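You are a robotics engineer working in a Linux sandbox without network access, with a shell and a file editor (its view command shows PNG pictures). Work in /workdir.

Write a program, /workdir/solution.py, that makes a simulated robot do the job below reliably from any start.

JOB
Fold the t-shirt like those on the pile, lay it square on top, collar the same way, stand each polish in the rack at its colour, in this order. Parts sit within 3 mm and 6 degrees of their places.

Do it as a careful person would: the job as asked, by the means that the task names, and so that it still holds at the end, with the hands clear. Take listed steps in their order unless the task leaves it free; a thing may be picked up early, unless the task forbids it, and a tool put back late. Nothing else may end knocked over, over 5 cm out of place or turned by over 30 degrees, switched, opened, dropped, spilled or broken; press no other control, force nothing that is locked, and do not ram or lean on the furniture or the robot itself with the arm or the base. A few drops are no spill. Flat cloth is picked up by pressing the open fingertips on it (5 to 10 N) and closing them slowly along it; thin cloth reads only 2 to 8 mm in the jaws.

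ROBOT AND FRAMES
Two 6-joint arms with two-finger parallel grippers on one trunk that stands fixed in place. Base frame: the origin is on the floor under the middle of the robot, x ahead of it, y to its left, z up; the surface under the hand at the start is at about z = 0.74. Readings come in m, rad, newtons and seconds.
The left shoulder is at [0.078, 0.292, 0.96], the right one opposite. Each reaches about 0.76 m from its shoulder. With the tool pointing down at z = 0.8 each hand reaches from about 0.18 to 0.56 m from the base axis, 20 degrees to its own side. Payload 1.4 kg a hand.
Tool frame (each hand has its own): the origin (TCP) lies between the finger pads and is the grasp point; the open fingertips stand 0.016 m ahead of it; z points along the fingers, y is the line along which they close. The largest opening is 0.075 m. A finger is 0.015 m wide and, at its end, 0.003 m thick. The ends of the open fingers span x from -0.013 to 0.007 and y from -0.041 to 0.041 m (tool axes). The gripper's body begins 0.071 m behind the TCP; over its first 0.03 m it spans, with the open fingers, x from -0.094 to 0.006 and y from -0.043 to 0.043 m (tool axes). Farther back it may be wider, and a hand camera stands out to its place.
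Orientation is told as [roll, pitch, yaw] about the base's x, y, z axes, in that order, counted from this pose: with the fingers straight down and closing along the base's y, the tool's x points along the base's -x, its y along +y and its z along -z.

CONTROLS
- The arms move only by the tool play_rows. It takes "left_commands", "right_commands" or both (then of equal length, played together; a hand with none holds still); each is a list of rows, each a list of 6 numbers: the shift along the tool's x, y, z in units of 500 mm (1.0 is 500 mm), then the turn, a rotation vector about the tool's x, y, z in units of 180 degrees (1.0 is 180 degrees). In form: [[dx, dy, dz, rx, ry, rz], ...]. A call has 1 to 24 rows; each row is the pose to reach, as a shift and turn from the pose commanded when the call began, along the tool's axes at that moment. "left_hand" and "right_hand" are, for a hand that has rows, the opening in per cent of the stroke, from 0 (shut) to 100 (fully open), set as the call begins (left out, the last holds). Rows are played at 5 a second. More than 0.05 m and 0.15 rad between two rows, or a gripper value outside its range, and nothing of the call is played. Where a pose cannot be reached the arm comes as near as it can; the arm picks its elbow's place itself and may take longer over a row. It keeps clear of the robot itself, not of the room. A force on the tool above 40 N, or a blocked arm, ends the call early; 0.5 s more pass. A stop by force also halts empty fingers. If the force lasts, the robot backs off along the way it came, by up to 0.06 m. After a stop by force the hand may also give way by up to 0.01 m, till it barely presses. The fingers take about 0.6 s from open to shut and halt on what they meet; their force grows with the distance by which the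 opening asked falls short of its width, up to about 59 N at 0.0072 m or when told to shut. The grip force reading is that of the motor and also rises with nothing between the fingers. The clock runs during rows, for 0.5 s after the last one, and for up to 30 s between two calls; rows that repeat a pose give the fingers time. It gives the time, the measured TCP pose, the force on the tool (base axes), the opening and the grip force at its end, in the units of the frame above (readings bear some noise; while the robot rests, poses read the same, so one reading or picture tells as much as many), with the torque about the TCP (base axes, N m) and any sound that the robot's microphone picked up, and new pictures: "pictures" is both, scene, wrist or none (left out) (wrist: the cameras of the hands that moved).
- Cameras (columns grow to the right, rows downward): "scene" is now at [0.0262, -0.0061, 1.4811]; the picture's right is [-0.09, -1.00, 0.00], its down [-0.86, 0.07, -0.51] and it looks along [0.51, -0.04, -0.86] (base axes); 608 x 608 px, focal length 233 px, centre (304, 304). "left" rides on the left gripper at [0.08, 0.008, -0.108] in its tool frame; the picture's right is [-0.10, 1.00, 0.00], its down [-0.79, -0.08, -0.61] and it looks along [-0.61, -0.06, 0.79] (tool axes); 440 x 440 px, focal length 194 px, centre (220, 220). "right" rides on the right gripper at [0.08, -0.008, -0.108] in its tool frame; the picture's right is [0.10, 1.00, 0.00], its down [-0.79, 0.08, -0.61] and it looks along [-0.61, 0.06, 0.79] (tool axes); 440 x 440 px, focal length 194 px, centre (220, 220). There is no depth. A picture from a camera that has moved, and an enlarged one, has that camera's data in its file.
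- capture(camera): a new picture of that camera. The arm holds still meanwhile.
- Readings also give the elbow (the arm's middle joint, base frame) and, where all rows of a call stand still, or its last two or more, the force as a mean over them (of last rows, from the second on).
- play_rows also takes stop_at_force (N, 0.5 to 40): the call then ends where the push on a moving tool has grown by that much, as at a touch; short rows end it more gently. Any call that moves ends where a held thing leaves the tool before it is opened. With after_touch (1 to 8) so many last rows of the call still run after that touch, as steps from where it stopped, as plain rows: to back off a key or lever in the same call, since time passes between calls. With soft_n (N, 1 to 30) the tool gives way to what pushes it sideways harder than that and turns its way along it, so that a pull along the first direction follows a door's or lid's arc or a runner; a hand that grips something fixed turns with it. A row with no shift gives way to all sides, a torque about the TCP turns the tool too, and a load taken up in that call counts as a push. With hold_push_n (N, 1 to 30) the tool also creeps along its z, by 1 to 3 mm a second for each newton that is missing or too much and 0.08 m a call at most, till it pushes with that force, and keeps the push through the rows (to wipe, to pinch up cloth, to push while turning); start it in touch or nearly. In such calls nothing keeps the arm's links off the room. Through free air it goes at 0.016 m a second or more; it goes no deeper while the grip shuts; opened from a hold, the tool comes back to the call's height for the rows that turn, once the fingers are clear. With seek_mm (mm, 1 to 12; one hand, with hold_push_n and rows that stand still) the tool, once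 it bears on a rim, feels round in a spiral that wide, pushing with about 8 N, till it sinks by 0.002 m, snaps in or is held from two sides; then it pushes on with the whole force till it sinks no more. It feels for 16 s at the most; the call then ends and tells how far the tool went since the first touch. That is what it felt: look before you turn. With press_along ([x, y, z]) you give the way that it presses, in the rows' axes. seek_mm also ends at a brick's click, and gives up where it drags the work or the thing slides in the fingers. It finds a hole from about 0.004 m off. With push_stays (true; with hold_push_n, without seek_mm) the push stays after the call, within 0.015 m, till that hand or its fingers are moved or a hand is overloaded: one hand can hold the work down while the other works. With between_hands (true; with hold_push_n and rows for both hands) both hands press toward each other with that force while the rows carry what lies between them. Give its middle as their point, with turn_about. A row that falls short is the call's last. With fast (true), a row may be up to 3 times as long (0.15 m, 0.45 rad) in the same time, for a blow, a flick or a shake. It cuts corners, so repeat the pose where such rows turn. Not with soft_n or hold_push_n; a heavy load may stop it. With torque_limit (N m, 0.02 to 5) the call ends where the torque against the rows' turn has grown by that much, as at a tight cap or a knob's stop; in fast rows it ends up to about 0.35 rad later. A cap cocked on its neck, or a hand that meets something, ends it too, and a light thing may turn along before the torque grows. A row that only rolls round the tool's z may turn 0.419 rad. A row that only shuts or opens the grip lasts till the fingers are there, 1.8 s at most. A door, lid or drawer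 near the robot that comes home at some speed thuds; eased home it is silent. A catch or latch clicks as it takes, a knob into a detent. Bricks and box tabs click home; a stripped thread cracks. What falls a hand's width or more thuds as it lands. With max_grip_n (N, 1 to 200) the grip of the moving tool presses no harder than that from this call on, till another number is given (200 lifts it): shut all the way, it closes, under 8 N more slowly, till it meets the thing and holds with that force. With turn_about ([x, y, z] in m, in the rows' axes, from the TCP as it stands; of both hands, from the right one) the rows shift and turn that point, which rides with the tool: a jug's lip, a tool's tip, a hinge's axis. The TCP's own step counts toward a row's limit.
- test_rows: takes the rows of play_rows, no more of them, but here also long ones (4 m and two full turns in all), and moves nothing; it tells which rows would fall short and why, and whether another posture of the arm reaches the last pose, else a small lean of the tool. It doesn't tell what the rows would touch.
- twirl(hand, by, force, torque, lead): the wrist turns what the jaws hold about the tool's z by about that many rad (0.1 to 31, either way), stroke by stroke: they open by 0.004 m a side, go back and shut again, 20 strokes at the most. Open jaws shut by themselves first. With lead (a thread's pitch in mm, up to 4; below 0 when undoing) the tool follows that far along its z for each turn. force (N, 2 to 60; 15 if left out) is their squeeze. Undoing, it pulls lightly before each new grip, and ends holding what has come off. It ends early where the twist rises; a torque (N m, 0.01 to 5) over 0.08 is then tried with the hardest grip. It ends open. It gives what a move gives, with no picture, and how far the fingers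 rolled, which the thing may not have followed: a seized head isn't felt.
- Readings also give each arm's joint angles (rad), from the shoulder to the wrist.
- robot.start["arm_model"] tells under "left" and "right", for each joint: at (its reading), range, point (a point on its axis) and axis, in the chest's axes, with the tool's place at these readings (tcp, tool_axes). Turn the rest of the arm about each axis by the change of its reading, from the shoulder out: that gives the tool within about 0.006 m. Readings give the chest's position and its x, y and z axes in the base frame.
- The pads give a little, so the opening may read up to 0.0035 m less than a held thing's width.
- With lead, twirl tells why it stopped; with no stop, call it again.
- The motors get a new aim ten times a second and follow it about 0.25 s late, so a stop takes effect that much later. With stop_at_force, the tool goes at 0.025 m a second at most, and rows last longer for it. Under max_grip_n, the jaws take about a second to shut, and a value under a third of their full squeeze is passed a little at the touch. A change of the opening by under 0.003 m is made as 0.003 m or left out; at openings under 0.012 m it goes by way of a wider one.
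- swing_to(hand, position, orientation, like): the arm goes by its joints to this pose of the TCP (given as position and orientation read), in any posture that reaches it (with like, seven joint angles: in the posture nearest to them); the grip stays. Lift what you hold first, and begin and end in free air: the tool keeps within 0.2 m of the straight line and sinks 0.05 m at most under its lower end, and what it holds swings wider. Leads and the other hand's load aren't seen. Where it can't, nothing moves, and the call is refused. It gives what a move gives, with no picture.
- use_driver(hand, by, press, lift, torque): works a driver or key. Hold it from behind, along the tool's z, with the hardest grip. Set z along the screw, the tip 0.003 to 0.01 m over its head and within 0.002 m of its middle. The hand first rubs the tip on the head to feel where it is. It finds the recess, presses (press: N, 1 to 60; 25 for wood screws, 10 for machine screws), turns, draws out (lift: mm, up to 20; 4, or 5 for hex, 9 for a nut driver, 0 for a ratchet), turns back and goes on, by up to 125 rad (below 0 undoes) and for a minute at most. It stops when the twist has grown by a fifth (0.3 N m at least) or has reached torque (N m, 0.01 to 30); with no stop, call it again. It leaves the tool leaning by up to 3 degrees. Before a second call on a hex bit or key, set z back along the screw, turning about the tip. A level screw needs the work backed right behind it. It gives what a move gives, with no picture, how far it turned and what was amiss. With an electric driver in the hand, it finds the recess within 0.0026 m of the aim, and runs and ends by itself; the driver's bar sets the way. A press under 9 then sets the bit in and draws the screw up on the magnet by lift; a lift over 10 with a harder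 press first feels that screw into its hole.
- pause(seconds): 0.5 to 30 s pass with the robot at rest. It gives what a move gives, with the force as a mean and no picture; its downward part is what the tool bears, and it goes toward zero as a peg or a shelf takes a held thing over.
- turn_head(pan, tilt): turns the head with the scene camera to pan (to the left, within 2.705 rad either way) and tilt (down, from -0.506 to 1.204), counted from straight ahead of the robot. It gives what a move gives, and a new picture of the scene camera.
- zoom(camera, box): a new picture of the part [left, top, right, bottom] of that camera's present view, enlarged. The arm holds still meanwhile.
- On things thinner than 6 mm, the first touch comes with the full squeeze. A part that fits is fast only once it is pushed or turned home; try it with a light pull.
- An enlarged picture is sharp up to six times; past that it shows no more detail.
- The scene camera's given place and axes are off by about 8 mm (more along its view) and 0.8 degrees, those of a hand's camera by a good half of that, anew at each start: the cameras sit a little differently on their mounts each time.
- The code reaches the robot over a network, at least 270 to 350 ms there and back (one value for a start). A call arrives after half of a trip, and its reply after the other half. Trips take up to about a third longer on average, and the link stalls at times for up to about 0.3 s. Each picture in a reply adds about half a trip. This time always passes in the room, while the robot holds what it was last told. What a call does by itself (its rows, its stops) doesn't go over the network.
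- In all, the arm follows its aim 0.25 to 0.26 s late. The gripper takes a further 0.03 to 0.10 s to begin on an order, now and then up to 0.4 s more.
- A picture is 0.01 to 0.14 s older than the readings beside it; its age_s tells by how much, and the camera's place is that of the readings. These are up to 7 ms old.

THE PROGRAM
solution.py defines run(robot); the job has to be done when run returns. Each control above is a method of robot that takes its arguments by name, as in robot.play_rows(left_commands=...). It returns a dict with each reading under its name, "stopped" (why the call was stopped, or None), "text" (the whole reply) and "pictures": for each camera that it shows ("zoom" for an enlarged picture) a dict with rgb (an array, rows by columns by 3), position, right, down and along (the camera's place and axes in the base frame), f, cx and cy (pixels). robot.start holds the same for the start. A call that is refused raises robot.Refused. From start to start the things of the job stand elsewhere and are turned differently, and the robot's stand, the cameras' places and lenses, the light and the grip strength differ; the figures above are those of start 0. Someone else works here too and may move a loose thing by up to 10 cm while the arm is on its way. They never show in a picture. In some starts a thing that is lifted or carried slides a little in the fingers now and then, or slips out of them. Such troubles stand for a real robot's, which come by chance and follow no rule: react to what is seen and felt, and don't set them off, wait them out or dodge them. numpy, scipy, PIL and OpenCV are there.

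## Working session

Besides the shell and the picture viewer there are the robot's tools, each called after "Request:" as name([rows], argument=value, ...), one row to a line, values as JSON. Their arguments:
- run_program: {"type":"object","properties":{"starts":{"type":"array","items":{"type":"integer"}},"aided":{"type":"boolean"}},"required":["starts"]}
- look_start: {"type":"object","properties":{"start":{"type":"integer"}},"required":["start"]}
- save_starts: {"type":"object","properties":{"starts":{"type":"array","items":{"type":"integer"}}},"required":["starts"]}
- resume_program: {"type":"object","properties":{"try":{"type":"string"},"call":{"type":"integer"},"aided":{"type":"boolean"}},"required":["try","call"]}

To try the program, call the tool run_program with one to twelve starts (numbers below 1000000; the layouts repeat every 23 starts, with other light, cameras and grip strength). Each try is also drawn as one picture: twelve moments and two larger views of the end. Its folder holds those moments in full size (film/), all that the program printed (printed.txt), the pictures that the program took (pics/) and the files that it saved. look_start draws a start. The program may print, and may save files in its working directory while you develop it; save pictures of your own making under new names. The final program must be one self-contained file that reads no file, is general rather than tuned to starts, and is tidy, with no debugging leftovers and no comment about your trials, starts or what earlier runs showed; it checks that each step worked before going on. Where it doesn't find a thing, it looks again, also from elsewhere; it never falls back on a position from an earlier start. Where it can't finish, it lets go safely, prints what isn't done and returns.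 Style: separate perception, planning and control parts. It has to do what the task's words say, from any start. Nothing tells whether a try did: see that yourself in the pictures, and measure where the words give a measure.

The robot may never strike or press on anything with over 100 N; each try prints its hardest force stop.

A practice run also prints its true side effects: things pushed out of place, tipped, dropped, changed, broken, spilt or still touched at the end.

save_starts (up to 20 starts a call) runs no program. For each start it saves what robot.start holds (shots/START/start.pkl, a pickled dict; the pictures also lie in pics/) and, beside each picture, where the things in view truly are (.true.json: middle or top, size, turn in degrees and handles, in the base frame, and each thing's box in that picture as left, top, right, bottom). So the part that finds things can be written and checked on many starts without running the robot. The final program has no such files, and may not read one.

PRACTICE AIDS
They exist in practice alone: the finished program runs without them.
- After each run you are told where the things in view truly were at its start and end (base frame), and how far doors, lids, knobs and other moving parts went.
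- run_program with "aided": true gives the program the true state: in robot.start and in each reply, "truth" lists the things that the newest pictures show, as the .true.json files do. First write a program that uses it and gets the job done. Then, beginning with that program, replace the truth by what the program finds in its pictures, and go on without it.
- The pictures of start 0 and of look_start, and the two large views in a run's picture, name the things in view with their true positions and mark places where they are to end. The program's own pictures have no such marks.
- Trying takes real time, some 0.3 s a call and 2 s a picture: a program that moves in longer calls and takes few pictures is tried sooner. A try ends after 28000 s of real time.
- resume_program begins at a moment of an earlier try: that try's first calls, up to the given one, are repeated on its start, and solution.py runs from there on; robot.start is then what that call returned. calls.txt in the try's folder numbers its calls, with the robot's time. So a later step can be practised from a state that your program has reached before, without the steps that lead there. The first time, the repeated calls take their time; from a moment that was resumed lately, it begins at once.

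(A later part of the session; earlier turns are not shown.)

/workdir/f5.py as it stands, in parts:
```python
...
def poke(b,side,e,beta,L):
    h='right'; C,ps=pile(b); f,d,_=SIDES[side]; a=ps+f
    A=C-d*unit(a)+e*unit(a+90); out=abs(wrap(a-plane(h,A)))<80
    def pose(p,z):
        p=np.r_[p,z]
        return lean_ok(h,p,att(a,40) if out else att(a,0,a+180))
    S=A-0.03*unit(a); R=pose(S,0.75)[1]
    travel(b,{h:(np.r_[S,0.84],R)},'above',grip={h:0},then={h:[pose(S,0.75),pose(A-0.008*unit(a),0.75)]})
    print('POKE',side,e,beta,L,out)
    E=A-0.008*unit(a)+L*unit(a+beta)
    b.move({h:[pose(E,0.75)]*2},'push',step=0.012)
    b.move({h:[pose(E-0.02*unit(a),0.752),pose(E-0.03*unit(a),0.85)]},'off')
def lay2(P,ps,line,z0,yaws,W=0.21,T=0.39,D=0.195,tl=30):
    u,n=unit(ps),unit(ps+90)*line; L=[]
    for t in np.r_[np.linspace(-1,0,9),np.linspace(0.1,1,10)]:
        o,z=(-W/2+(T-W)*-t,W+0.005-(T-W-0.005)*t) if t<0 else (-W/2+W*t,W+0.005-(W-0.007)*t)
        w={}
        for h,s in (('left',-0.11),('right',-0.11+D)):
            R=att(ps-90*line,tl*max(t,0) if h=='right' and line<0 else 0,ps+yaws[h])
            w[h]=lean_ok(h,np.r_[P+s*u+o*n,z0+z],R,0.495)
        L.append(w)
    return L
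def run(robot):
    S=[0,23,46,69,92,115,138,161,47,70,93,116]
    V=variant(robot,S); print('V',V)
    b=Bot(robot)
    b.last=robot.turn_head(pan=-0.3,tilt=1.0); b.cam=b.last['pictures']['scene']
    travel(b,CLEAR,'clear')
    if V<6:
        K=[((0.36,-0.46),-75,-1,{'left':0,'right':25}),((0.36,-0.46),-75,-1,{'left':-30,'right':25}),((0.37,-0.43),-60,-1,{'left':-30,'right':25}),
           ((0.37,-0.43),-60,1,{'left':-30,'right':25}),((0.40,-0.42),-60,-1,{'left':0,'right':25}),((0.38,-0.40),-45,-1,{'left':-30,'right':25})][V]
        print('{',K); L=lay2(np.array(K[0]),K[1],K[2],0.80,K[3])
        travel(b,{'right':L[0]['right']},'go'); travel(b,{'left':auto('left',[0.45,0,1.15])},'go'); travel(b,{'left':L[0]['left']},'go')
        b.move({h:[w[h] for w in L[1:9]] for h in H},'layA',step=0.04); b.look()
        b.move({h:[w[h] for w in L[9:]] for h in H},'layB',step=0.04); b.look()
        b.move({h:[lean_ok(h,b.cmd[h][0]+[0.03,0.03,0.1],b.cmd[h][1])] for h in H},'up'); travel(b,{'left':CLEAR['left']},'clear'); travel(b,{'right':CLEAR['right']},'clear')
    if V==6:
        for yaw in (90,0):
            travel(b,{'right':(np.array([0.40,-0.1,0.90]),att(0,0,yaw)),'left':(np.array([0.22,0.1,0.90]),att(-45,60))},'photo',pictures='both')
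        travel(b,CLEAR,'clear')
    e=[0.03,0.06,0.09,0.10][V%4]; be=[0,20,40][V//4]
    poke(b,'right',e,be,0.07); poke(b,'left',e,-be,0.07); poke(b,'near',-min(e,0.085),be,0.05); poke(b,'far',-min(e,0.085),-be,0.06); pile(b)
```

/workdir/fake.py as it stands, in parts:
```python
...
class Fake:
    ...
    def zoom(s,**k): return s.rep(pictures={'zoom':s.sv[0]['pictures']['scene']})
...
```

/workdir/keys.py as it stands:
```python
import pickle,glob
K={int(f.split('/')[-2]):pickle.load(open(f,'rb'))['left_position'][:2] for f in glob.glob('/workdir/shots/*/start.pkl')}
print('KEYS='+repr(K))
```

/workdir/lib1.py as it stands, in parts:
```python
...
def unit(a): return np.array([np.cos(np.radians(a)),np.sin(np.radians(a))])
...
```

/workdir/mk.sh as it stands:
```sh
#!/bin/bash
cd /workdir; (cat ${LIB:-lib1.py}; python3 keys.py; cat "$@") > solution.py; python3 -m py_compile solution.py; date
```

```bash
cd /workdir && python3 - <<'E'
s=open('f5.py').read()
s=s.replace("        w={}\n        for h,s in (('left',-0.11)","        w={}\n        if t<0 and line<0: o=-W/2+0.75*(o+W/2)\n        for h,s in (('left',-0.11)")
s=s.replace("tl*max(t,0) if h=='right' and line<0 else 0","tl*max(t,0)")
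s=s.replace("((0.36,-0.46),-75,-1,{'left':0,'right':25}),((0.36,-0.46),-75,-1,{'left':-30,'right':25})","((0.36,-0.45),-75,-1,{'left':0,'right':25}),((0.36,-0.43),-70,1,{'left':0,'right':25})")
s=s.replace("((0.40,-0.42),-60,-1,{'left':0,'right':25}),((0.38,-0.40),-45,-1,{'left':-30,'right':25})","((0.40,-0.42),-60,1,{'left':0,'right':25}),((0.38,-0.40),-45,1,{'left':-30,'right':25})")
s=s.replace("S=A-0.03*unit(a); R=pose(S,0.75)[1]","S=A-0.03*unit(a); R=pose(S,0.84)[1]")
open('f5.py','w').write(s)
E
./mk.sh f5.py && python3 fake.py 0 23 46 69 92 115 47 2>&1 | tail -30
```

```text
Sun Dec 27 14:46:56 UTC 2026
start 0
  t 10.9 left 10 (array([ 0.303, -0.352,  1.19 ]), array([ 0.87, -1.22,  0.98,  0.24,  1.93,  0.  , -0.09]), np.float64(1.314))
  t 13.8 left 11 (array([ 0.317, -0.348,  1.17 ]), array([ 0.52, -1.2 ,  0.98,  0.24,  0.5 ,  0.01, -0.12]), np.float64(1.11))
  time 63 ['UNREACH left [ 0.3026 -0.3515  1.19  ]\n']
start 23
  t 11.3 left 8 (array([ 0.393, -0.301,  1.19 ]), array([ 0.86, -1.07,  0.97,  0.24,  1.93, -0.  , -0.15]), np.float64(1.314))
  t 13.8 left 11 (array([ 0.373, -0.308,  1.17 ]), array([ 0.52, -1.1 ,  0.95,  0.24,  0.58,  0.01, -0.12]), np.float64(1.116))
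  time 61 ['UNREACH left [ 0.3929 -0.301   1.19  ]\n']
start 46
  t 11.3 left 11 (array([ 0.289, -0.35 ,  1.19 ]), array([ 0.86, -1.25,  0.97,  0.24,  1.93,  0.  , -0.32]), np.float64(1.314))
  t 14.4 left 11 (array([ 0.302, -0.342,  1.17 ]), array([ 0.52, -1.24,  0.95,  0.24,  0.57,  0.03, -0.36]), np.float64(1.121))
  time 64 ['UNREACH left [ 0.289  -0.3497  1.19  ]\n']
start 69
  time 60 []
start 92
  time 60 []
start 115
  t 0 left 1 (array([0.316, 0.255, 1.01 ]), array([ 0.42, -0.15,  0.14,  1.5 ,  1.51,  0.01,  0.18]), np.float64(1.134))
  time 60 []
start 47
  time 38 []
```

```bash
cd /workdir && python3 - <<'E'
s=open('f5.py').read()
s=s.replace("((0.36,-0.45),-75,-1,{'left':0,'right':25}),((0.36,-0.43),-70,1,{'left':0,'right':25}),((0.37,-0.43),-60,-1,{'left':-30,'right':25})","((0.36,-0.41),-60,-1,{'left':0,'right':25}),((0.35,-0.42),-70,1,{'left':0,'right':25}),((0.36,-0.39),-35,1,{'left':-30,'right':25})")
open('f5.py','w').write(s)
E
./mk.sh f5.py && python3 fake.py 0 23 46 2>&1 | tail -30
```

```text
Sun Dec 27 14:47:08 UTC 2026
start 0
  time 61 []
start 23
  time 59 []
start 46
  time 60 []
```

Request:
run_program(starts=[0,23,46,69,92,115,138,161,47,70,93,116], aided=true)

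```text
start 0: the program ran to its end; ended at 65 s after 30 calls; force stops 0; side effects: none; picture: runs/018_start0/film.png
truly, at the start (base frame, m): green t-shirt middle [0.524, -0.14, 0.742], its own corners (two of the hem, then the upper outer ends) [[0.264, 0.042, 0.742], [0.264, -0.322, 0.743], [0.651, -0.415, 0.743], [0.651, 0.134, 0.743]], the middle of its top edge [0.748, -0.14, 0.742], 100% lying open; party rack middle [0.665, 0.279, 0.75], turned -38.0 degrees; party polish middle [0.597, 0.154, 0.766], turned -81.0 degrees; party polish middle [0.514, 0.343, 0.766], turned 145.0 degrees; party polish middle [0.514, 0.15, 0.766], turned -52.0 degrees; party polish middle [0.415, 0.123, 0.766], turned -143.0 degrees; party polish middle [0.452, 0.228, 0.766], turned 179.0 degrees
truly, at the end (base frame, m): green t-shirt middle [0.524, -0.14, 0.742], its own corners (two of the hem, then the upper outer ends) [[0.264, 0.042, 0.742], [0.264, -0.322, 0.743], [0.651, -0.415, 0.743], [0.651, 0.134, 0.743]], the middle of its top edge [0.748, -0.14, 0.742], 100% lying open; party rack middle [0.665, 0.279, 0.75], turned -38.0 degrees; party polish middle [0.597, 0.154, 0.766], turned -81.0 degrees; party polish middle [0.514, 0.343, 0.766], turned 145.0 degrees; party polish middle [0.514, 0.15, 0.766], turned -52.0 degrees; party polish middle [0.415, 0.123, 0.766], turned -143.0 degrees; party polish middle [0.452, 0.228, 0.766], turned 179.0 degrees; folded green t-shirt middle [0.446, -0.56, 0.771], turned -98.0 degrees; folded green t-shirt middle [0.464, -0.566, 0.75], turned -102.0 degrees

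start 23: the program ran to its end; ended at 67 s after 29 calls; force stops 0; side effects: none; picture: runs/018_start23/film.png
truly, at the start (base frame, m): green t-shirt middle [0.524, -0.14, 0.742], its own corners (two of the hem, then the upper outer ends) [[0.264, 0.042, 0.742], [0.264, -0.322, 0.743], [0.651, -0.414, 0.743], [0.651, 0.134, 0.743]], the middle of its top edge [0.748, -0.14, 0.742], 100% lying open; party rack middle [0.665, 0.279, 0.75], turned -38.0 degrees; party polish middle [0.597, 0.154, 0.766], turned -81.0 degrees; party polish middle [0.514, 0.343, 0.766], turned 145.0 degrees; party polish middle [0.514, 0.15, 0.766], turned -52.0 degrees; party polish middle [0.415, 0.123, 0.766], turned -143.0 degrees; party polish middle [0.452, 0.228, 0.766], turned 179.0 degrees
truly, at the end (base frame, m): green t-shirt middle [0.524, -0.14, 0.742], its own corners (two of the hem, then the upper outer ends) [[0.264, 0.042, 0.742], [0.264, -0.322, 0.743], [0.651, -0.414, 0.743], [0.651, 0.134, 0.743]], the middle of its top edge [0.748, -0.14, 0.742], 100% lying open; party rack middle [0.665, 0.279, 0.75], turned -38.0 degrees; party polish middle [0.597, 0.154, 0.766], turned -81.0 degrees; party polish middle [0.514, 0.343, 0.766], turned 145.0 degrees; party polish middle [0.514, 0.15, 0.766], turned -52.0 degrees; party polish middle [0.415, 0.123, 0.766], turned -143.0 degrees; party polish middle [0.452, 0.228, 0.766], turned 179.0 degrees; folded green t-shirt middle [0.422, -0.561, 0.771], turned -101.0 degrees; folded green t-shirt middle [0.434, -0.559, 0.75], turned -107.0 degrees

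start 46: the program ran to its end; ended at 66 s after 30 calls; force stops 1, the hardest at 40 N; side effects: none; picture: runs/018_start46/film.png
truly, at the start (base frame, m): green t-shirt middle [0.524, -0.14, 0.742], its own corners (two of the hem, then the upper outer ends) [[0.264, 0.042, 0.742], [0.264, -0.322, 0.743], [0.651, -0.415, 0.743], [0.651, 0.134, 0.743]], the middle of its top edge [0.748, -0.14, 0.742], 100% lying open; party rack middle [0.665, 0.279, 0.75], turned -38.0 degrees; party polish middle [0.597, 0.154, 0.766], turned -81.0 degrees; party polish middle [0.514, 0.343, 0.766], turned 145.0 degrees; party polish middle [0.514, 0.15, 0.766], turned -52.0 degrees; party polish middle [0.415, 0.123, 0.766], turned -143.0 degrees; party polish middle [0.452, 0.228, 0.766], turned 179.0 degrees
truly, at the end (base frame, m): green t-shirt middle [0.524, -0.14, 0.742], its own corners (two of the hem, then the upper outer ends) [[0.264, 0.042, 0.742], [0.264, -0.322, 0.743], [0.651, -0.415, 0.743], [0.651, 0.134, 0.743]], the middle of its top edge [0.748, -0.14, 0.742], 100% lying open; party rack middle [0.665, 0.279, 0.75], turned -38.0 degrees; party polish middle [0.597, 0.154, 0.766], turned -81.0 degrees; party polish middle [0.514, 0.343, 0.766], turned 145.0 degrees; party polish middle [0.514, 0.15, 0.766], turned -52.0 degrees; party polish middle [0.415, 0.123, 0.766], turned -143.0 degrees; party polish middle [0.452, 0.228, 0.766], turned 179.0 degrees; folded green t-shirt middle [0.431, -0.567, 0.771], turned -102.0 degrees; folded green t-shirt middle [0.439, -0.564, 0.75], turned -107.0 degrees

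start 69: the program ran to its end; ended at 69 s after 30 calls; force stops 2, the hardest at 40 N; side effects: none; picture: runs/018_start69/film.png
truly, at the start (base frame, m): green t-shirt middle [0.524, -0.14, 0.742], its own corners (two of the hem, then the upper outer ends) [[0.264, 0.042, 0.742], [0.264, -0.322, 0.743], [0.651, -0.415, 0.743], [0.651, 0.134, 0.743]], the middle of its top edge [0.748, -0.14, 0.742], 100% lying open; party rack middle [0.665, 0.279, 0.75], turned -38.0 degrees; party polish middle [0.597, 0.154, 0.766], turned -81.0 degrees; party polish middle [0.514, 0.343, 0.766], turned 145.0 degrees; party polish middle [0.514, 0.15, 0.766], turned -52.0 degrees; party polish middle [0.415, 0.123, 0.766], turned -143.0 degrees; party polish middle [0.452, 0.228, 0.766], turned 179.0 degrees
truly, at the end (base frame, m): green t-shirt middle [0.524, -0.14, 0.742], its own corners (two of the hem, then the upper outer ends) [[0.264, 0.042, 0.742], [0.264, -0.322, 0.743], [0.651, -0.415, 0.743], [0.651, 0.134, 0.743]], the middle of its top edge [0.748, -0.14, 0.742], 100% lying open; party rack middle [0.665, 0.279, 0.75], turned -38.0 degrees; party polish middle [0.597, 0.154, 0.766], turned -81.0 degrees; party polish middle [0.514, 0.343, 0.766], turned 145.0 degrees; party polish middle [0.514, 0.15, 0.766], turned -52.0 degrees; party polish middle [0.415, 0.123, 0.766], turned -143.0 degrees; party polish middle [0.452, 0.228, 0.766], turned 179.0 degrees; folded green t-shirt middle [0.437, -0.571, 0.771], turned -100.0 degrees; folded green t-shirt middle [0.446, -0.562, 0.75], turned -104.0 degrees

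start 92: the program ran to its end; ended at 69 s after 29 calls; force stops 2, the hardest at 40 N; side effects: none; picture: runs/018_start92/film.png
truly, at the start (base frame, m): green t-shirt middle [0.524, -0.14, 0.742], its own corners (two of the hem, then the upper outer ends) [[0.264, 0.042, 0.742], [0.264, -0.322, 0.743], [0.651, -0.415, 0.743], [0.651, 0.134, 0.743]], the middle of its top edge [0.748, -0.14, 0.742], 100% lying open; party rack middle [0.665, 0.279, 0.75], turned -38.0 degrees; party polish middle [0.597, 0.154, 0.766], turned -81.0 degrees; party polish middle [0.514, 0.343, 0.766], turned 145.0 degrees; party polish middle [0.514, 0.15, 0.766], turned -52.0 degrees; party polish middle [0.415, 0.123, 0.766], turned -143.0 degrees; party polish middle [0.452, 0.228, 0.766], turned 179.0 degrees
truly, at the end (base frame, m): green t-shirt middle [0.524, -0.14, 0.742], its own corners (two of the hem, then the upper outer ends) [[0.264, 0.042, 0.742], [0.264, -0.322, 0.743], [0.651, -0.415, 0.743], [0.651, 0.134, 0.743]], the middle of its top edge [0.748, -0.14, 0.742], 100% lying open; party rack middle [0.665, 0.279, 0.75], turned -38.0 degrees; party polish middle [0.597, 0.154, 0.766], turned -81.0 degrees; party polish middle [0.514, 0.343, 0.766], turned 145.0 degrees; party polish middle [0.514, 0.15, 0.766], turned -52.0 degrees; party polish middle [0.415, 0.123, 0.766], turned -143.0 degrees; party polish middle [0.452, 0.228, 0.766], turned 179.0 degrees; folded green t-shirt middle [0.427, -0.562, 0.771], turned -86.0 degrees; folded green t-shirt middle [0.438, -0.561, 0.75], turned -91.0 degrees

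start 115: the program ran to its end; ended at 67 s after 30 calls; force stops 0; side effects: none; picture: runs/018_start115/film.png
truly, at the start (base frame, m): green t-shirt middle [0.524, -0.14, 0.742], its own corners (two of the hem, then the upper outer ends) [[0.264, 0.042, 0.742], [0.264, -0.322, 0.743], [0.651, -0.415, 0.743], [0.651, 0.134, 0.743]], the middle of its top edge [0.748, -0.14, 0.742], 100% lying open; party rack middle [0.665, 0.279, 0.75], turned -38.0 degrees; party polish middle [0.597, 0.154, 0.766], turned -81.0 degrees; party polish middle [0.514, 0.343, 0.766], turned 145.0 degrees; party polish middle [0.514, 0.15, 0.766], turned -52.0 degrees; party polish middle [0.415, 0.123, 0.766], turned -143.0 degrees; party polish middle [0.452, 0.228, 0.766], turned 179.0 degrees
truly, at the end (base frame, m): green t-shirt middle [0.524, -0.14, 0.742], its own corners (two of the hem, then the upper outer ends) [[0.264, 0.042, 0.742], [0.264, -0.322, 0.743], [0.651, -0.415, 0.743], [0.651, 0.134, 0.743]], the middle of its top edge [0.748, -0.14, 0.742], 100% lying open; party rack middle [0.665, 0.279, 0.75], turned -38.0 degrees; party polish middle [0.597, 0.154, 0.766], turned -81.0 degrees; party polish middle [0.514, 0.343, 0.766], turned 145.0 degrees; party polish middle [0.514, 0.15, 0.766], turned -52.0 degrees; party polish middle [0.415, 0.123, 0.766], turned -143.0 degrees; party polish middle [0.452, 0.228, 0.766], turned 179.0 degrees; folded green t-shirt middle [0.407, -0.57, 0.771], turned -96.0 degrees; folded green t-shirt middle [0.419, -0.573, 0.75], turned -100.0 degrees

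start 138: the program ran to its end; ended at 55 s after 22 calls; force stops 1, the hardest at 40 N; side effects: none; picture: runs/018_start138/film.png
truly, at the start (base frame, m): green t-shirt middle [0.524, -0.14, 0.742], its own corners (two of the hem, then the upper outer ends) [[0.264, 0.042, 0.742], [0.264, -0.322, 0.743], [0.651, -0.415, 0.743], [0.651, 0.134, 0.743]], the middle of its top edge [0.748, -0.14, 0.742], 100% lying open; party rack middle [0.665, 0.279, 0.75], turned -38.0 degrees; party polish middle [0.597, 0.154, 0.766], turned -81.0 degrees; party polish middle [0.514, 0.343, 0.766], turned 145.0 degrees; party polish middle [0.514, 0.15, 0.766], turned -52.0 degrees; party polish middle [0.415, 0.123, 0.766], turned -143.0 degrees; party polish middle [0.452, 0.228, 0.766], turned 179.0 degrees
truly, at the end (base frame, m): green t-shirt middle [0.524, -0.14, 0.742], its own corners (two of the hem, then the upper outer ends) [[0.264, 0.042, 0.742], [0.264, -0.322, 0.743], [0.651, -0.415, 0.743], [0.651, 0.134, 0.743]], the middle of its top edge [0.748, -0.14, 0.742], 100% lying open; party rack middle [0.665, 0.279, 0.75], turned -38.0 degrees; party polish middle [0.597, 0.154, 0.766], turned -81.0 degrees; party polish middle [0.514, 0.343, 0.766], turned 145.0 degrees; party polish middle [0.514, 0.15, 0.766], turned -52.0 degrees; party polish middle [0.415, 0.123, 0.766], turned -143.0 degrees; party polish middle [0.452, 0.228, 0.766], turned 179.0 degrees; folded green t-shirt middle [0.423, -0.575, 0.771], turned -96.0 degrees; folded green t-shirt middle [0.429, -0.575, 0.75], turned -101.0 degrees

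start 161: the program ran to its end; ended at 40 s after 19 calls; force stops 1, the hardest at 40 N; side effects: none; picture: runs/018_start161/film.png
truly, at the start (base frame, m): green t-shirt middle [0.524, -0.14, 0.742], its own corners (two of the hem, then the upper outer ends) [[0.264, 0.042, 0.742], [0.264, -0.322, 0.743], [0.651, -0.414, 0.743], [0.651, 0.134, 0.743]], the middle of its top edge [0.748, -0.14, 0.742], 100% lying open; party rack middle [0.665, 0.279, 0.75], turned -38.0 degrees; party polish middle [0.597, 0.154, 0.766], turned -81.0 degrees; party polish middle [0.514, 0.343, 0.766], turned 145.0 degrees; party polish middle [0.514, 0.15, 0.766], turned -52.0 degrees; party polish middle [0.415, 0.123, 0.766], turned -143.0 degrees; party polish middle [0.452, 0.228, 0.766], turned 179.0 degrees
truly, at the end (base frame, m): green t-shirt middle [0.524, -0.14, 0.742], its own corners (two of the hem, then the upper outer ends) [[0.264, 0.042, 0.742], [0.264, -0.322, 0.743], [0.651, -0.414, 0.743], [0.651, 0.134, 0.743]], the middle of its top edge [0.748, -0.14, 0.742], 100% lying open; party rack middle [0.665, 0.279, 0.75], turned -38.0 degrees; party polish middle [0.597, 0.154, 0.766], turned -81.0 degrees; party polish middle [0.514, 0.343, 0.766], turned 145.0 degrees; party polish middle [0.514, 0.15, 0.766], turned -52.0 degrees; party polish middle [0.415, 0.123, 0.766], turned -143.0 degrees; party polish middle [0.452, 0.228, 0.766], turned 179.0 degrees; folded green t-shirt middle [0.427, -0.574, 0.771], turned -96.0 degrees; folded green t-shirt middle [0.436, -0.572, 0.75], turned -98.0 degrees

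start 47: the program ran to its end; ended at 43 s after 20 calls; force stops 0; side effects: none; picture: runs/018_start47/film.png
truly, at the start (base frame, m): green t-shirt middle [0.474, -0.14, 0.742], its own corners (two of the hem, then the upper outer ends) [[0.214, 0.042, 0.742], [0.214, -0.322, 0.743], [0.601, -0.415, 0.743], [0.601, 0.134, 0.743]], the middle of its top edge [0.698, -0.14, 0.742], 100% lying open; party rack middle [0.635, 0.263, 0.75], turned -119.0 degrees; party polish middle [0.43, 0.134, 0.766], turned -119.0 degrees; party polish middle [0.46, 0.405, 0.766], turned -133.0 degrees; party polish middle [0.395, 0.313, 0.766], turned 53.0 degrees; party polish middle [0.4, 0.182, 0.766], turned -104.0 degrees; party polish middle [0.423, 0.23, 0.766], turned 84.0 degrees
truly, at the end (base frame, m): green t-shirt middle [0.474, -0.14, 0.742], its own corners (two of the hem, then the upper outer ends) [[0.214, 0.042, 0.742], [0.214, -0.322, 0.743], [0.601, -0.415, 0.743], [0.601, 0.134, 0.743]], the middle of its top edge [0.698, -0.14, 0.742], 100% lying open; party rack middle [0.635, 0.263, 0.75], turned -119.0 degrees; party polish middle [0.43, 0.134, 0.766], turned -119.0 degrees; party polish middle [0.46, 0.405, 0.766], turned -133.0 degrees; party polish middle [0.395, 0.313, 0.766], turned 53.0 degrees; party polish middle [0.4, 0.182, 0.766], turned -104.0 degrees; party polish middle [0.423, 0.23, 0.766], turned 84.0 degrees; folded green t-shirt middle [0.411, -0.562, 0.771], turned -96.0 degrees; folded green t-shirt middle [0.421, -0.57, 0.75], turned -99.0 degrees

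start 70: the program ran to its end; ended at 42 s after 20 calls; force stops 0; side effects: none; picture: runs/018_start70/film.png
truly, at the start (base frame, m): green t-shirt middle [0.474, -0.14, 0.742], its own corners (two of the hem, then the upper outer ends) [[0.214, 0.042, 0.742], [0.214, -0.322, 0.743], [0.601, -0.415, 0.743], [0.601, 0.134, 0.743]], the middle of its top edge [0.698, -0.14, 0.742], 100% lying open; party rack middle [0.635, 0.263, 0.75], turned -119.0 degrees; party polish middle [0.43, 0.134, 0.766], turned -119.0 degrees; party polish middle [0.46, 0.405, 0.766], turned -133.0 degrees; party polish middle [0.395, 0.313, 0.766], turned 53.0 degrees; party polish middle [0.4, 0.182, 0.766], turned -104.0 degrees; party polish middle [0.423, 0.23, 0.766], turned 84.0 degrees
truly, at the end (base frame, m): green t-shirt middle [0.474, -0.14, 0.742], its own corners (two of the hem, then the upper outer ends) [[0.214, 0.042, 0.742], [0.214, -0.322, 0.743], [0.601, -0.415, 0.743], [0.601, 0.134, 0.743]], the middle of its top edge [0.698, -0.14, 0.742], 100% lying open; party rack middle [0.635, 0.263, 0.75], turned -119.0 degrees; party polish middle [0.43, 0.134, 0.766], turned -119.0 degrees; party polish middle [0.46, 0.405, 0.766], turned -133.0 degrees; party polish middle [0.395, 0.313, 0.766], turned 53.0 degrees; party polish middle [0.4, 0.182, 0.766], turned -104.0 degrees; party polish middle [0.423, 0.23, 0.766], turned 84.0 degrees; folded green t-shirt middle [0.401, -0.578, 0.771], turned -97.0 degrees; folded green t-shirt middle [0.409, -0.585, 0.75], turned -103.0 degrees

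start 93: the program ran to its end; ended at 42 s after 20 calls; force stops 0; side effects: none; picture: runs/018_start93/film.png
truly, at the start (base frame, m): green t-shirt middle [0.474, -0.14, 0.742], its own corners (two of the hem, then the upper outer ends) [[0.214, 0.042, 0.742], [0.214, -0.322, 0.743], [0.601, -0.415, 0.743], [0.601, 0.134, 0.743]], the middle of its top edge [0.698, -0.14, 0.742], 100% lying open; party rack middle [0.635, 0.263, 0.75], turned -119.0 degrees; party polish middle [0.43, 0.134, 0.766], turned -119.0 degrees; party polish middle [0.46, 0.405, 0.766], turned -133.0 degrees; party polish middle [0.395, 0.313, 0.766], turned 53.0 degrees; party polish middle [0.4, 0.182, 0.766], turned -104.0 degrees; party polish middle [0.423, 0.23, 0.766], turned 84.0 degrees
truly, at the end (base frame, m): green t-shirt middle [0.474, -0.14, 0.742], its own corners (two of the hem, then the upper outer ends) [[0.214, 0.042, 0.742], [0.214, -0.322, 0.743], [0.601, -0.415, 0.743], [0.601, 0.134, 0.743]], the middle of its top edge [0.698, -0.14, 0.742], 100% lying open; party rack middle [0.635, 0.263, 0.75], turned -119.0 degrees; party polish middle [0.43, 0.134, 0.766], turned -119.0 degrees; party polish middle [0.46, 0.405, 0.766], turned -133.0 degrees; party polish middle [0.395, 0.313, 0.766], turned 53.0 degrees; party polish middle [0.4, 0.182, 0.766], turned -104.0 degrees; party polish middle [0.423, 0.23, 0.766], turned 84.0 degrees; folded green t-shirt middle [0.399, -0.586, 0.771], turned -100.0 degrees; folded green t-shirt middle [0.405, -0.59, 0.75], turned -106.0 degrees

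start 116: the program ran to its end; ended at 41 s after 20 calls; force stops 0; side effects: none; picture: runs/018_start116/film.png
truly, at the start (base frame, m): green t-shirt middle [0.474, -0.14, 0.742], its own corners (two of the hem, then the upper outer ends) [[0.214, 0.042, 0.742], [0.214, -0.322, 0.743], [0.601, -0.415, 0.743], [0.601, 0.134, 0.743]], the middle of its top edge [0.698, -0.14, 0.742], 100% lying open; party rack middle [0.635, 0.263, 0.75], turned -119.0 degrees; party polish middle [0.43, 0.134, 0.766], turned -119.0 degrees; party polish middle [0.46, 0.405, 0.766], turned -133.0 degrees; party polish middle [0.395, 0.313, 0.766], turned 53.0 degrees; party polish middle [0.4, 0.182, 0.766], turned -104.0 degrees; party polish middle [0.423, 0.23, 0.766], turned 84.0 degrees
truly, at the end (base frame, m): green t-shirt middle [0.474, -0.14, 0.742], its own corners (two of the hem, then the upper outer ends) [[0.214, 0.042, 0.742], [0.214, -0.322, 0.743], [0.601, -0.415, 0.743], [0.601, 0.134, 0.743]], the middle of its top edge [0.698, -0.14, 0.742], 100% lying open; party rack middle [0.635, 0.263, 0.75], turned -119.0 degrees; party polish middle [0.43, 0.134, 0.766], turned -119.0 degrees; party polish middle [0.46, 0.405, 0.766], turned -133.0 degrees; party polish middle [0.395, 0.313, 0.766], turned 53.0 degrees; party polish middle [0.4, 0.182, 0.766], turned -104.0 degrees; party polish middle [0.423, 0.23, 0.766], turned 84.0 degrees; folded green t-shirt middle [0.392, -0.598, 0.771], turned -90.0 degrees; folded green t-shirt middle [0.396, -0.597, 0.75], turned -96.0 degrees
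```

```bash
cd /workdir; for s in 0 23 46 69 92 115 138 161 47 70 93 116; do echo == $s; grep -E "PILE|POKE|TEXT|force|reach|^\{" runs/018_start$s/log.txt | cut -c1-230; done | sed 's/PILE \[(//; s/, 0.7[0-9]*\]/]/g'; grep -E "lay[AB]" runs/018_start{0,23,46,69,92,115}/log.txt | cut -c9-170
```

```text
== 0
{ ((0.36, -0.41), -60, -1, {'left': 0, 'right': 25})
    TEXT ["left hand out of reach, approached as far as the arm can: row 8 (row 8: the arm would meet the robot's body; short by 0.023 m and 0.035 rad)"]
[0.473, -0.563], 3.0), ([0.472, -0.57], 5.0)]
POKE right 0.03 0 0.07 False
[0.475, -0.511], -3.0), ([0.482, -0.502], -3.0)]
POKE left 0.03 0 0.07 True
[0.473, -0.564], -14.0), ([0.479, -0.558], -15.0)]
POKE near -0.03 0 0.05 True
[0.481, -0.565], -14.0), ([0.487, -0.559], -15.0)]
POKE far -0.03 0 0.06 False
[0.464, -0.566], -12.0), ([0.446, -0.56], -8.0)]
== 23
{ ((0.35, -0.42), -70, 1, {'left': 0, 'right': 25})
[0.473, -0.563], 3.0), ([0.472, -0.57], 5.0)]
POKE right 0.06 0 0.07 False
[0.487, -0.522], -12.0), ([0.493, -0.514], -11.0)]
POKE left 0.06 0 0.07 False
[0.463, -0.554], -26.0), ([0.468, -0.559], -26.0)]
POKE near -0.06 0 0.05 True
[0.467, -0.555], -25.0), ([0.472, -0.56], -25.0)]
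POKE far -0.06 0 0.06 False
[0.434, -0.559], -17.0), ([0.422, -0.561], -11.0)]
== 46
{ ((0.36, -0.39), -35, 1, {'left': -30, 'right': 25})
    TEXT ['left hand out of reach, approached as far as the arm can: row 5 (row 5: the arm would meet the other arm; short by 0.016 m and 0.017 rad)', 'right hand out of reach, approached as far as the arm can: row 5 (row 5: the a
    TEXT ['left hand out of reach, approached as far as the arm can: row 1 (row 1: the arm would meet the other arm; short by 0.024 m and 0.035 rad)', 'right hand out of reach, approached as far as the arm can: row 1 (row 1: the a
    TEXT ['the right forearm leant on something, up to 5 N']
[0.473, -0.563], 3.0), ([0.472, -0.57], 5.0)]
POKE right 0.09 0 0.07 False
[0.489, -0.534], -13.0), ([0.495, -0.527], -13.0)]
POKE left 0.09 0 0.07 False
[0.464, -0.555], -26.0), ([0.469, -0.561], -27.0)]
POKE near -0.085 0 0.05 True
  55.9 push r p [ 0.2982 -0.5701  0.7488] err [-56.7  26.2  -1.2] rot [ 6.7  9.6 -3.7] F [1.1, -4.4, 1.8] gap 0.0101 0.0 stopped in row 6 (right hand): the force on the tool passed its limit at 40 N (the readings are from after th
    TEXT ['stops so far: 1, the hardest at 40 N', 'stopped in row 6 (right hand): the force on the tool passed its limit at 40 N (the readings are from after the stop); the commanded pose is now the measured one']
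    TEXT ['stops so far: 1, the hardest at 40 N']
[0.466, -0.556], -26.0), ([0.471, -0.562], -27.0)]
    TEXT ['stops so far: 1, the hardest at 40 N']
POKE far -0.085 0 0.06 False
    TEXT ['stops so far: 1, the hardest at 40 N']
    TEXT ['stops so far: 1, the hardest at 40 N']
[0.439, -0.564], -17.0), ([0.431, -0.567], -12.0)]
== 69
{ ((0.37, -0.43), -60, 1, {'left': -30, 'right': 25})
    TEXT ['left hand out of reach, approached as far as the arm can: row 6 (row 6: the arm would meet the other arm; short by 0.017 m and 0.017 rad)', 'the right forearm leant on something, up to 5 N']
    TEXT ['left hand out of reach, approached as far as the arm can: row 1 (row 1: the arm would meet the other arm; short by 0.03 m and 0.052 rad)', 'right hand out of reach, approached as far as the arm can: row 1 (row 1: the ar
[0.473, -0.563], 3.0), ([0.472, -0.57], 5.0)]
POKE right 0.1 0 0.07 False
[0.487, -0.536], -14.0), ([0.494, -0.53], -14.0)]
POKE left 0.1 0 0.07 False
[0.463, -0.552], -26.0), ([0.465, -0.561], -29.0)]
  56.7 above r p [ 0.2912 -0.5608  0.7511] err [-17.6  10.6   1.1] rot [1.  0.2 0.5] F [-0.3, -0.5, -0.6] gap 0.0 0.0 stopped in row 17 (right hand): the force on the tool passed its limit at 40 N (the readings are from after the 
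    TEXT ['stops so far: 1, the hardest at 40 N', 'stopped in row 17 (right hand): the force on the tool passed its limit at 40 N (the readings are from after the stop); the commanded pose is now the measured one']
POKE near -0.085 0 0.05 True
  58.2 push r p [ 0.2991 -0.5683  0.7511] err [-54.7  25.    1.1] rot [ 1.   1.  -0.2] F [-0.2, -1.2, 0.6] gap 0.0 0.1 stopped in row 3 (right hand): the force on the tool passed its limit at 40 N (the readings are from after the 
    TEXT ['stops so far: 2, the hardest at 40 N', 'stopped in row 3 (right hand): the force on the tool passed its limit at 40 N (the readings are from after the stop); the commanded pose is now the measured one']
    TEXT ['stops so far: 2, the hardest at 40 N']
[0.471, -0.556], -23.0), ([0.473, -0.562], -26.0)]
    TEXT ['stops so far: 2, the hardest at 40 N']
POKE far -0.085 0 0.06 False
    TEXT ['stops so far: 2, the hardest at 40 N']
    TEXT ['stops so far: 2, the hardest at 40 N']
[0.446, -0.562], -14.0), ([0.437, -0.571], -10.0)]
== 92
{ ((0.4, -0.42), -60, 1, {'left': 0, 'right': 25})
[0.473, -0.563], 3.0), ([0.472, -0.57], 5.0)]
POKE right 0.03 20 0.07 False
[0.474, -0.518], -10.0), ([0.48, -0.507], -9.0)]
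POKE left 0.03 -20 0.07 False
[0.453, -0.57], -11.0), ([0.456, -0.563], -10.0)]
POKE near -0.03 20 0.05 True
  58.1 push r p [ 0.3272 -0.5703  0.7501] err [-41.8  -3.5   0.1] rot [ 0.6  1.1 -1. ] F [0.0, -0.6, 0.1] gap 0.0 0.0 stopped in row 4 (right hand): the force on the tool passed its limit at 40 N (the readings are from after the s
    TEXT ['stops so far: 1, the hardest at 40 N', 'stopped in row 4 (right hand): the force on the tool passed its limit at 40 N (the readings are from after the stop); the commanded pose is now the measured one']
    TEXT ['stops so far: 1, the hardest at 40 N']
[0.474, -0.572], -10.0), ([0.477, -0.565], -9.0)]
  63.6 above r p [ 0.6305 -0.574   0.7559] err [23.3 -9.   5.9] rot [-2.7 -4.8  0.1] F [-0.9, 1.1, 0.4] gap 0.0 0.0 stopped in row 11 (right hand): the force on the tool passed its limit at 40 N (the readings are from after the st
    TEXT ['stops so far: 2, the hardest at 40 N', 'stopped in row 11 (right hand): the force on the tool passed its limit at 40 N (the readings are from after the stop); the commanded pose is now the measured one']
POKE far -0.03 -20 0.06 False
    TEXT ['stops so far: 2, the hardest at 40 N']
    TEXT ['stops so far: 2, the hardest at 40 N']
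[0.438, -0.561], -1.0), ([0.427, -0.562], 4.0)]
== 115
{ ((0.38, -0.4), -45, 1, {'left': -30, 'right': 25})
    TEXT ['left hand out of reach, approached as far as the arm can: row 5 (row 5: the arm would meet the other arm; short by 0.016 m and 0.017 rad)', 'the right forearm leant on something, up to 7 N']
    TEXT ['left hand out of reach, approached as far as the arm can: row 1 (row 1: the arm would meet the other arm; short by 0.023 m and 0.035 rad)', 'right hand out of reach, approached as far as the arm can: row 1 (row 1: the a
    TEXT ['the right forearm leant on something, up to 6 N']
[0.473, -0.563], 3.0), ([0.472, -0.57], 5.0)]
POKE right 0.06 20 0.07 False
[0.476, -0.533], -14.0), ([0.483, -0.526], -14.0)]
POKE left 0.06 -20 0.07 False
[0.447, -0.571], -20.0), ([0.453, -0.57], -21.0)]
POKE near -0.06 20 0.05 True
[0.449, -0.571], -20.0), ([0.454, -0.57], -21.0)]
POKE far -0.06 -20 0.06 False
[0.419, -0.573], -10.0), ([0.407, -0.57], -6.0)]
== 138
[0.473, -0.563], 3.0), ([0.472, -0.57], 5.0)]
POKE right 0.09 20 0.07 False
[0.476, -0.541], -14.0), ([0.482, -0.535], -14.0)]
POKE left 0.09 -20 0.07 False
[0.437, -0.567], -23.0), ([0.442, -0.57], -24.0)]
POKE near -0.085 20 0.05 True
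  44.4 push r p [ 0.2963 -0.5978  0.7516] err [-37.7  -0.8   1.6] rot [-0.1  1.3 -1.2] F [0.4, -0.6, 1.0] gap 0.0 0.1 stopped in row 4 (right hand): the force on the tool passed its limit at 40 N (the readings are from after the s
    TEXT ['stops so far: 1, the hardest at 40 N', 'stopped in row 4 (right hand): the force on the tool passed its limit at 40 N (the readings are from after the stop); the commanded pose is now the measured one']
    TEXT ['stops so far: 1, the hardest at 40 N']
[0.448, -0.57], -20.0), ([0.453, -0.571], -21.0)]
    TEXT ['stops so far: 1, the hardest at 40 N']
POKE far -0.085 -20 0.06 False
    TEXT ['stops so far: 1, the hardest at 40 N']
    TEXT ['stops so far: 1, the hardest at 40 N']
[0.429, -0.575], -11.0), ([0.423, -0.575], -6.0)]
== 161
[0.473, -0.563], 3.0), ([0.472, -0.57], 5.0)]
POKE right 0.1 20 0.07 False
[0.475, -0.545], -13.0), ([0.481, -0.538], -14.0)]
POKE left 0.1 -20 0.07 False
[0.438, -0.568], -21.0), ([0.441, -0.571], -23.0)]
POKE near -0.085 20 0.05 True
  30.2 push r p [ 0.3099 -0.6038  0.7512] err [-26.3  -2.1   1.2] rot [ 0.1  2.3 -2. ] F [-1.1, -0.9, 0.5] gap 0.0 0.0 stopped in row 6 (right hand): the force on the tool passed its limit at 40 N (the readings are from after the 
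    TEXT ['stops so far: 1, the hardest at 40 N', 'stopped in row 6 (right hand): the force on the tool passed its limit at 40 N (the readings are from after the stop); the commanded pose is now the measured one']
    TEXT ['stops so far: 1, the hardest at 40 N']
[0.455, -0.571], -18.0), ([0.457, -0.571], -20.0)]
    TEXT ['stops so far: 1, the hardest at 40 N']
POKE far -0.085 -20 0.06 False
    TEXT ['stops so far: 1, the hardest at 40 N']
    TEXT ['stops so far: 1, the hardest at 40 N']
[0.436, -0.572], -8.0), ([0.427, -0.574], -6.0)]
== 47
[0.423, -0.569], -15.0), ([0.425, -0.569], -12.0)]
POKE right 0.03 40 0.07 False
[0.433, -0.539], -23.0), ([0.435, -0.539], -24.0)]
POKE left 0.03 -40 0.07 False
[0.405, -0.578], -15.0), ([0.407, -0.573], -15.0)]
POKE near -0.03 40 0.05 True
[0.44, -0.576], -17.0), ([0.444, -0.572], -17.0)]
POKE far -0.03 -40 0.06 False
[0.421, -0.57], -9.0), ([0.411, -0.562], -6.0)]
== 70
[0.423, -0.569], -15.0), ([0.425, -0.569], -12.0)]
POKE right 0.06 40 0.07 False
[0.428, -0.545], -24.0), ([0.431, -0.548], -25.0)]
POKE left 0.06 -40 0.07 False
[0.393, -0.576], -23.0), ([0.396, -0.577], -23.0)]
POKE near -0.06 40 0.05 True
[0.422, -0.585], -20.0), ([0.425, -0.583], -20.0)]
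POKE far -0.06 -40 0.06 False
[0.409, -0.585], -13.0), ([0.401, -0.578], -7.0)]
== 93
[0.423, -0.569], -15.0), ([0.425, -0.569], -12.0)]
POKE right 0.09 40 0.07 False
[0.426, -0.554], -22.0), ([0.428, -0.555], -23.0)]
POKE left 0.09 -40 0.07 False
[0.385, -0.579], -25.0), ([0.387, -0.583], -26.0)]
POKE near -0.085 40 0.05 True
[0.41, -0.588], -19.0), ([0.412, -0.587], -20.0)]
POKE far -0.085 -40 0.06 False
[0.405, -0.59], -16.0), ([0.399, -0.586], -10.0)]
== 116
[0.423, -0.569], -15.0), ([0.425, -0.569], -12.0)]
POKE right 0.1 40 0.07 False
[0.423, -0.568], -16.0), ([0.426, -0.567], -14.0)]
POKE left 0.1 -40 0.07 False
[0.378, -0.596], -18.0), ([0.378, -0.599], -16.0)]
POKE near -0.085 40 0.05 True
[0.403, -0.602], -11.0), ([0.404, -0.6], -9.0)]
POKE far -0.085 -40 0.06 False
[0.396, -0.597], -6.0), ([0.392, -0.598], 0.0)]
_start0/log.txt:  17.8 layA l p [ 0.3909 -0.2624  1.0201] err [-5.  -0.2  5.1] rot [-0.4 -0.1 -0.1] F [6.6, -10.6, 3.8] gap 0.0749 0.0 
_start0/log.txt:  17.8 layA r p [ 0.4921 -0.4315  1.0156] err [-1.3 -0.4  0.6] rot [-0.1 -0.2 -0.1] F [0.4, -0.3, 0.5] gap 0.0749 0.1 
_start0/log.txt:  20.8 layB l p [ 0.2642 -0.3387  0.8702] err [50.2 28.6 58.2] rot [ 6.   1.3 -5.1] F [-1.1, 5.2, 0.6] gap 0.0749 0.1 
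_start0/log.txt:  20.8 layB r p [ 0.3488 -0.516   0.8531] err [37.3 20.1 41.1] rot [-3.   5.7 -0.2] F [0.3, -0.4, 0.2] gap 0.0749 0.1 
_start23/log.txt:  17.9 layA l p [ 0.2262 -0.3497  1.0238] err [12.5  2.9  8.8] rot [-1.  -0.3  1.7] F [3.4, -1.5, 1.9] gap 0.075 0.1 
_start23/log.txt:  17.9 layA r p [ 0.281  -0.5336  1.0182] err [0.6 2.2 3.2] rot [-0.4 -0.3  0.2] F [-4.5, 3.9, -3.8] gap 0.075 0.1 
_start23/log.txt:  21.4 layB l p [ 0.4112 -0.283   0.8155] err [ 0.2 -2.3  3.5] rot [-0.1 -0.   0.1] F [-0.6, 0.5, 2.4] gap 0.075 0.0 
_start23/log.txt:  21.4 layB r p [ 0.4782 -0.4638  0.815 ] err [0.4 0.2 3. ] rot [ 0.1 -0.4 -0.1] F [-11.0, 0.6, -0.4] gap 0.075 0.1 
_start46/log.txt:  17.6 layA l p [ 0.2807 -0.3409  1.1029] err [71.  72.1 87.9] rot [ 3.4 -3.   8.5] F [4.7, -4.5, 2.1] gap 0.0749 0.0 
_start46/log.txt:  17.6 layA r p [ 0.4088 -0.4631  1.0927] err [39.4 61.6 77.7] rot [ -3.9 -14.    0.1] F [-5.3, 3.0, -3.3] gap 0.0749 0.1 
_start46/log.txt:  19.1 layB l p [ 0.2807 -0.3434  1.1008] err [ -49.4 -102.5  288.8] rot [-29.  -22.9  20.6] F [7.1, -5.7, 4.5] gap 0.0745 0.0 
_start46/log.txt:  19.1 layB r p [ 0.407  -0.4652  1.0871] err [ -82.8 -112.5  275.1] rot [ 13.7 -29.1   8.2] F [-4.6, 3.0, -3.5] gap 0.0749 0.0 
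_start69/log.txt:  18.2 layA l p [ 0.3052 -0.3476  1.0932] err [81.2 39.7 78.2] rot [-4.  -5.5  7.8] F [0.2, 17.0, -3.1] gap 0.0748 0.0 
_start69/log.txt:  18.2 layA r p [ 0.3619 -0.5346  1.0603] err [40.3 21.5 45.3] rot [-4.7 -8.3 -0.1] F [5.3, -3.2, 6.5] gap 0.075 0.0 
_start69/log.txt:  20.0 layB l p [ 0.296  -0.35    1.0813] err [-109.9  -67.7  269.3] rot [-14.6  -8.9  23.3] F [2.0, 3.4, 0.1] gap 0.0748 0.1 
_start69/log.txt:  20.0 layB r p [ 0.3589 -0.5342  1.0525] err [-144.5  -83.1  240.5] rot [  8.8 -17.9   8. ] F [0.1, -1.0, 2.3] gap 0.075 0.1 
_start92/log.txt:  18.6 layA l p [ 0.2575 -0.3737  1.0165] err [3.4 3.5 1.5] rot [ 0.2 -0.2  0.4] F [-0.7, 0.8, 2.2] gap 0.075 0.1 
_start92/log.txt:  18.6 layA r p [ 0.3544 -0.5443  1.0181] err [2.8 1.9 3.1] rot [-0.5 -0.4  0. ] F [0.4, -0.4, 0.9] gap 0.075 0.1 
_start92/log.txt:  22.1 layB l p [ 0.4339 -0.27    0.818 ] err [-2.   2.3  6. ] rot [0.4 0.1 0.1] F [-4.2, 3.5, 2.7] gap 0.075 0.1 
_start92/log.txt:  22.1 layB r p [ 0.5347 -0.4425  0.8144] err [ 1.2 -1.4  2.4] rot [ 0.3 -0.1  0.1] F [8.9, -2.1, -0.7] gap 0.075 0.1 
_start115/log.txt:  17.7 layA l p [ 0.3044 -0.332   1.103 ] err [76.4 64.5 88. ] rot [ 0.7 -4.9  7.8] F [0.2, 10.3, -2.7] gap 0.0747 0.0 
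_start115/log.txt:  17.7 layA r p [ 0.4135 -0.4854  1.0842] err [47.7 49.  69.2] rot [ -4.4 -13.2   0.5] F [1.2, -0.4, 2.4] gap 0.075 0.0 
_start115/log.txt:  19.4 layB l p [ 0.304  -0.3344  1.1021] err [-72.4 -86.4 290.1] rot [-22.8 -18.6  22.7] F [3.7, -0.2, 3.6] gap 0.0747 0.1 
_start115/log.txt:  19.4 layB r p [ 0.4096 -0.4888  1.0764] err [-104.8 -103.   264.4] rot [ 11.5 -22.1   8.9] F [-1.5, 0.4, 0.2] gap 0.075 0.0 
```

```bash
cd /workdir && ls runs/018_start138/pics | head -20; python3 - <<'E'
import cv2,glob,numpy as np
f=sorted(glob.glob('/workdir/runs/018_start138/pics/*left.png'))
ims=[cv2.imread(x) for x in f[-2:]]
f=sorted(glob.glob('/workdir/runs/018_start69/pics/*zoom.png'))
ims+=[cv2.resize(cv2.imread(x),(440,440)) for x in f[:2]]
cv2.imwrite('/workdir/m.png',np.vstack([np.hstack(ims[:2]),np.hstack(ims[2:])]))
E
```

```text
000_left.json
000_left.png
000_right.json
000_right.png
000_scene.json
000_scene.png
001_scene.json
001_scene.png
003_left.json
003_left.png
003_right.json
003_right.png
003_scene.json
003_scene.png
004_left.json
004_left.png
004_right.json
004_right.png
004_scene.json
004_scene.png
```

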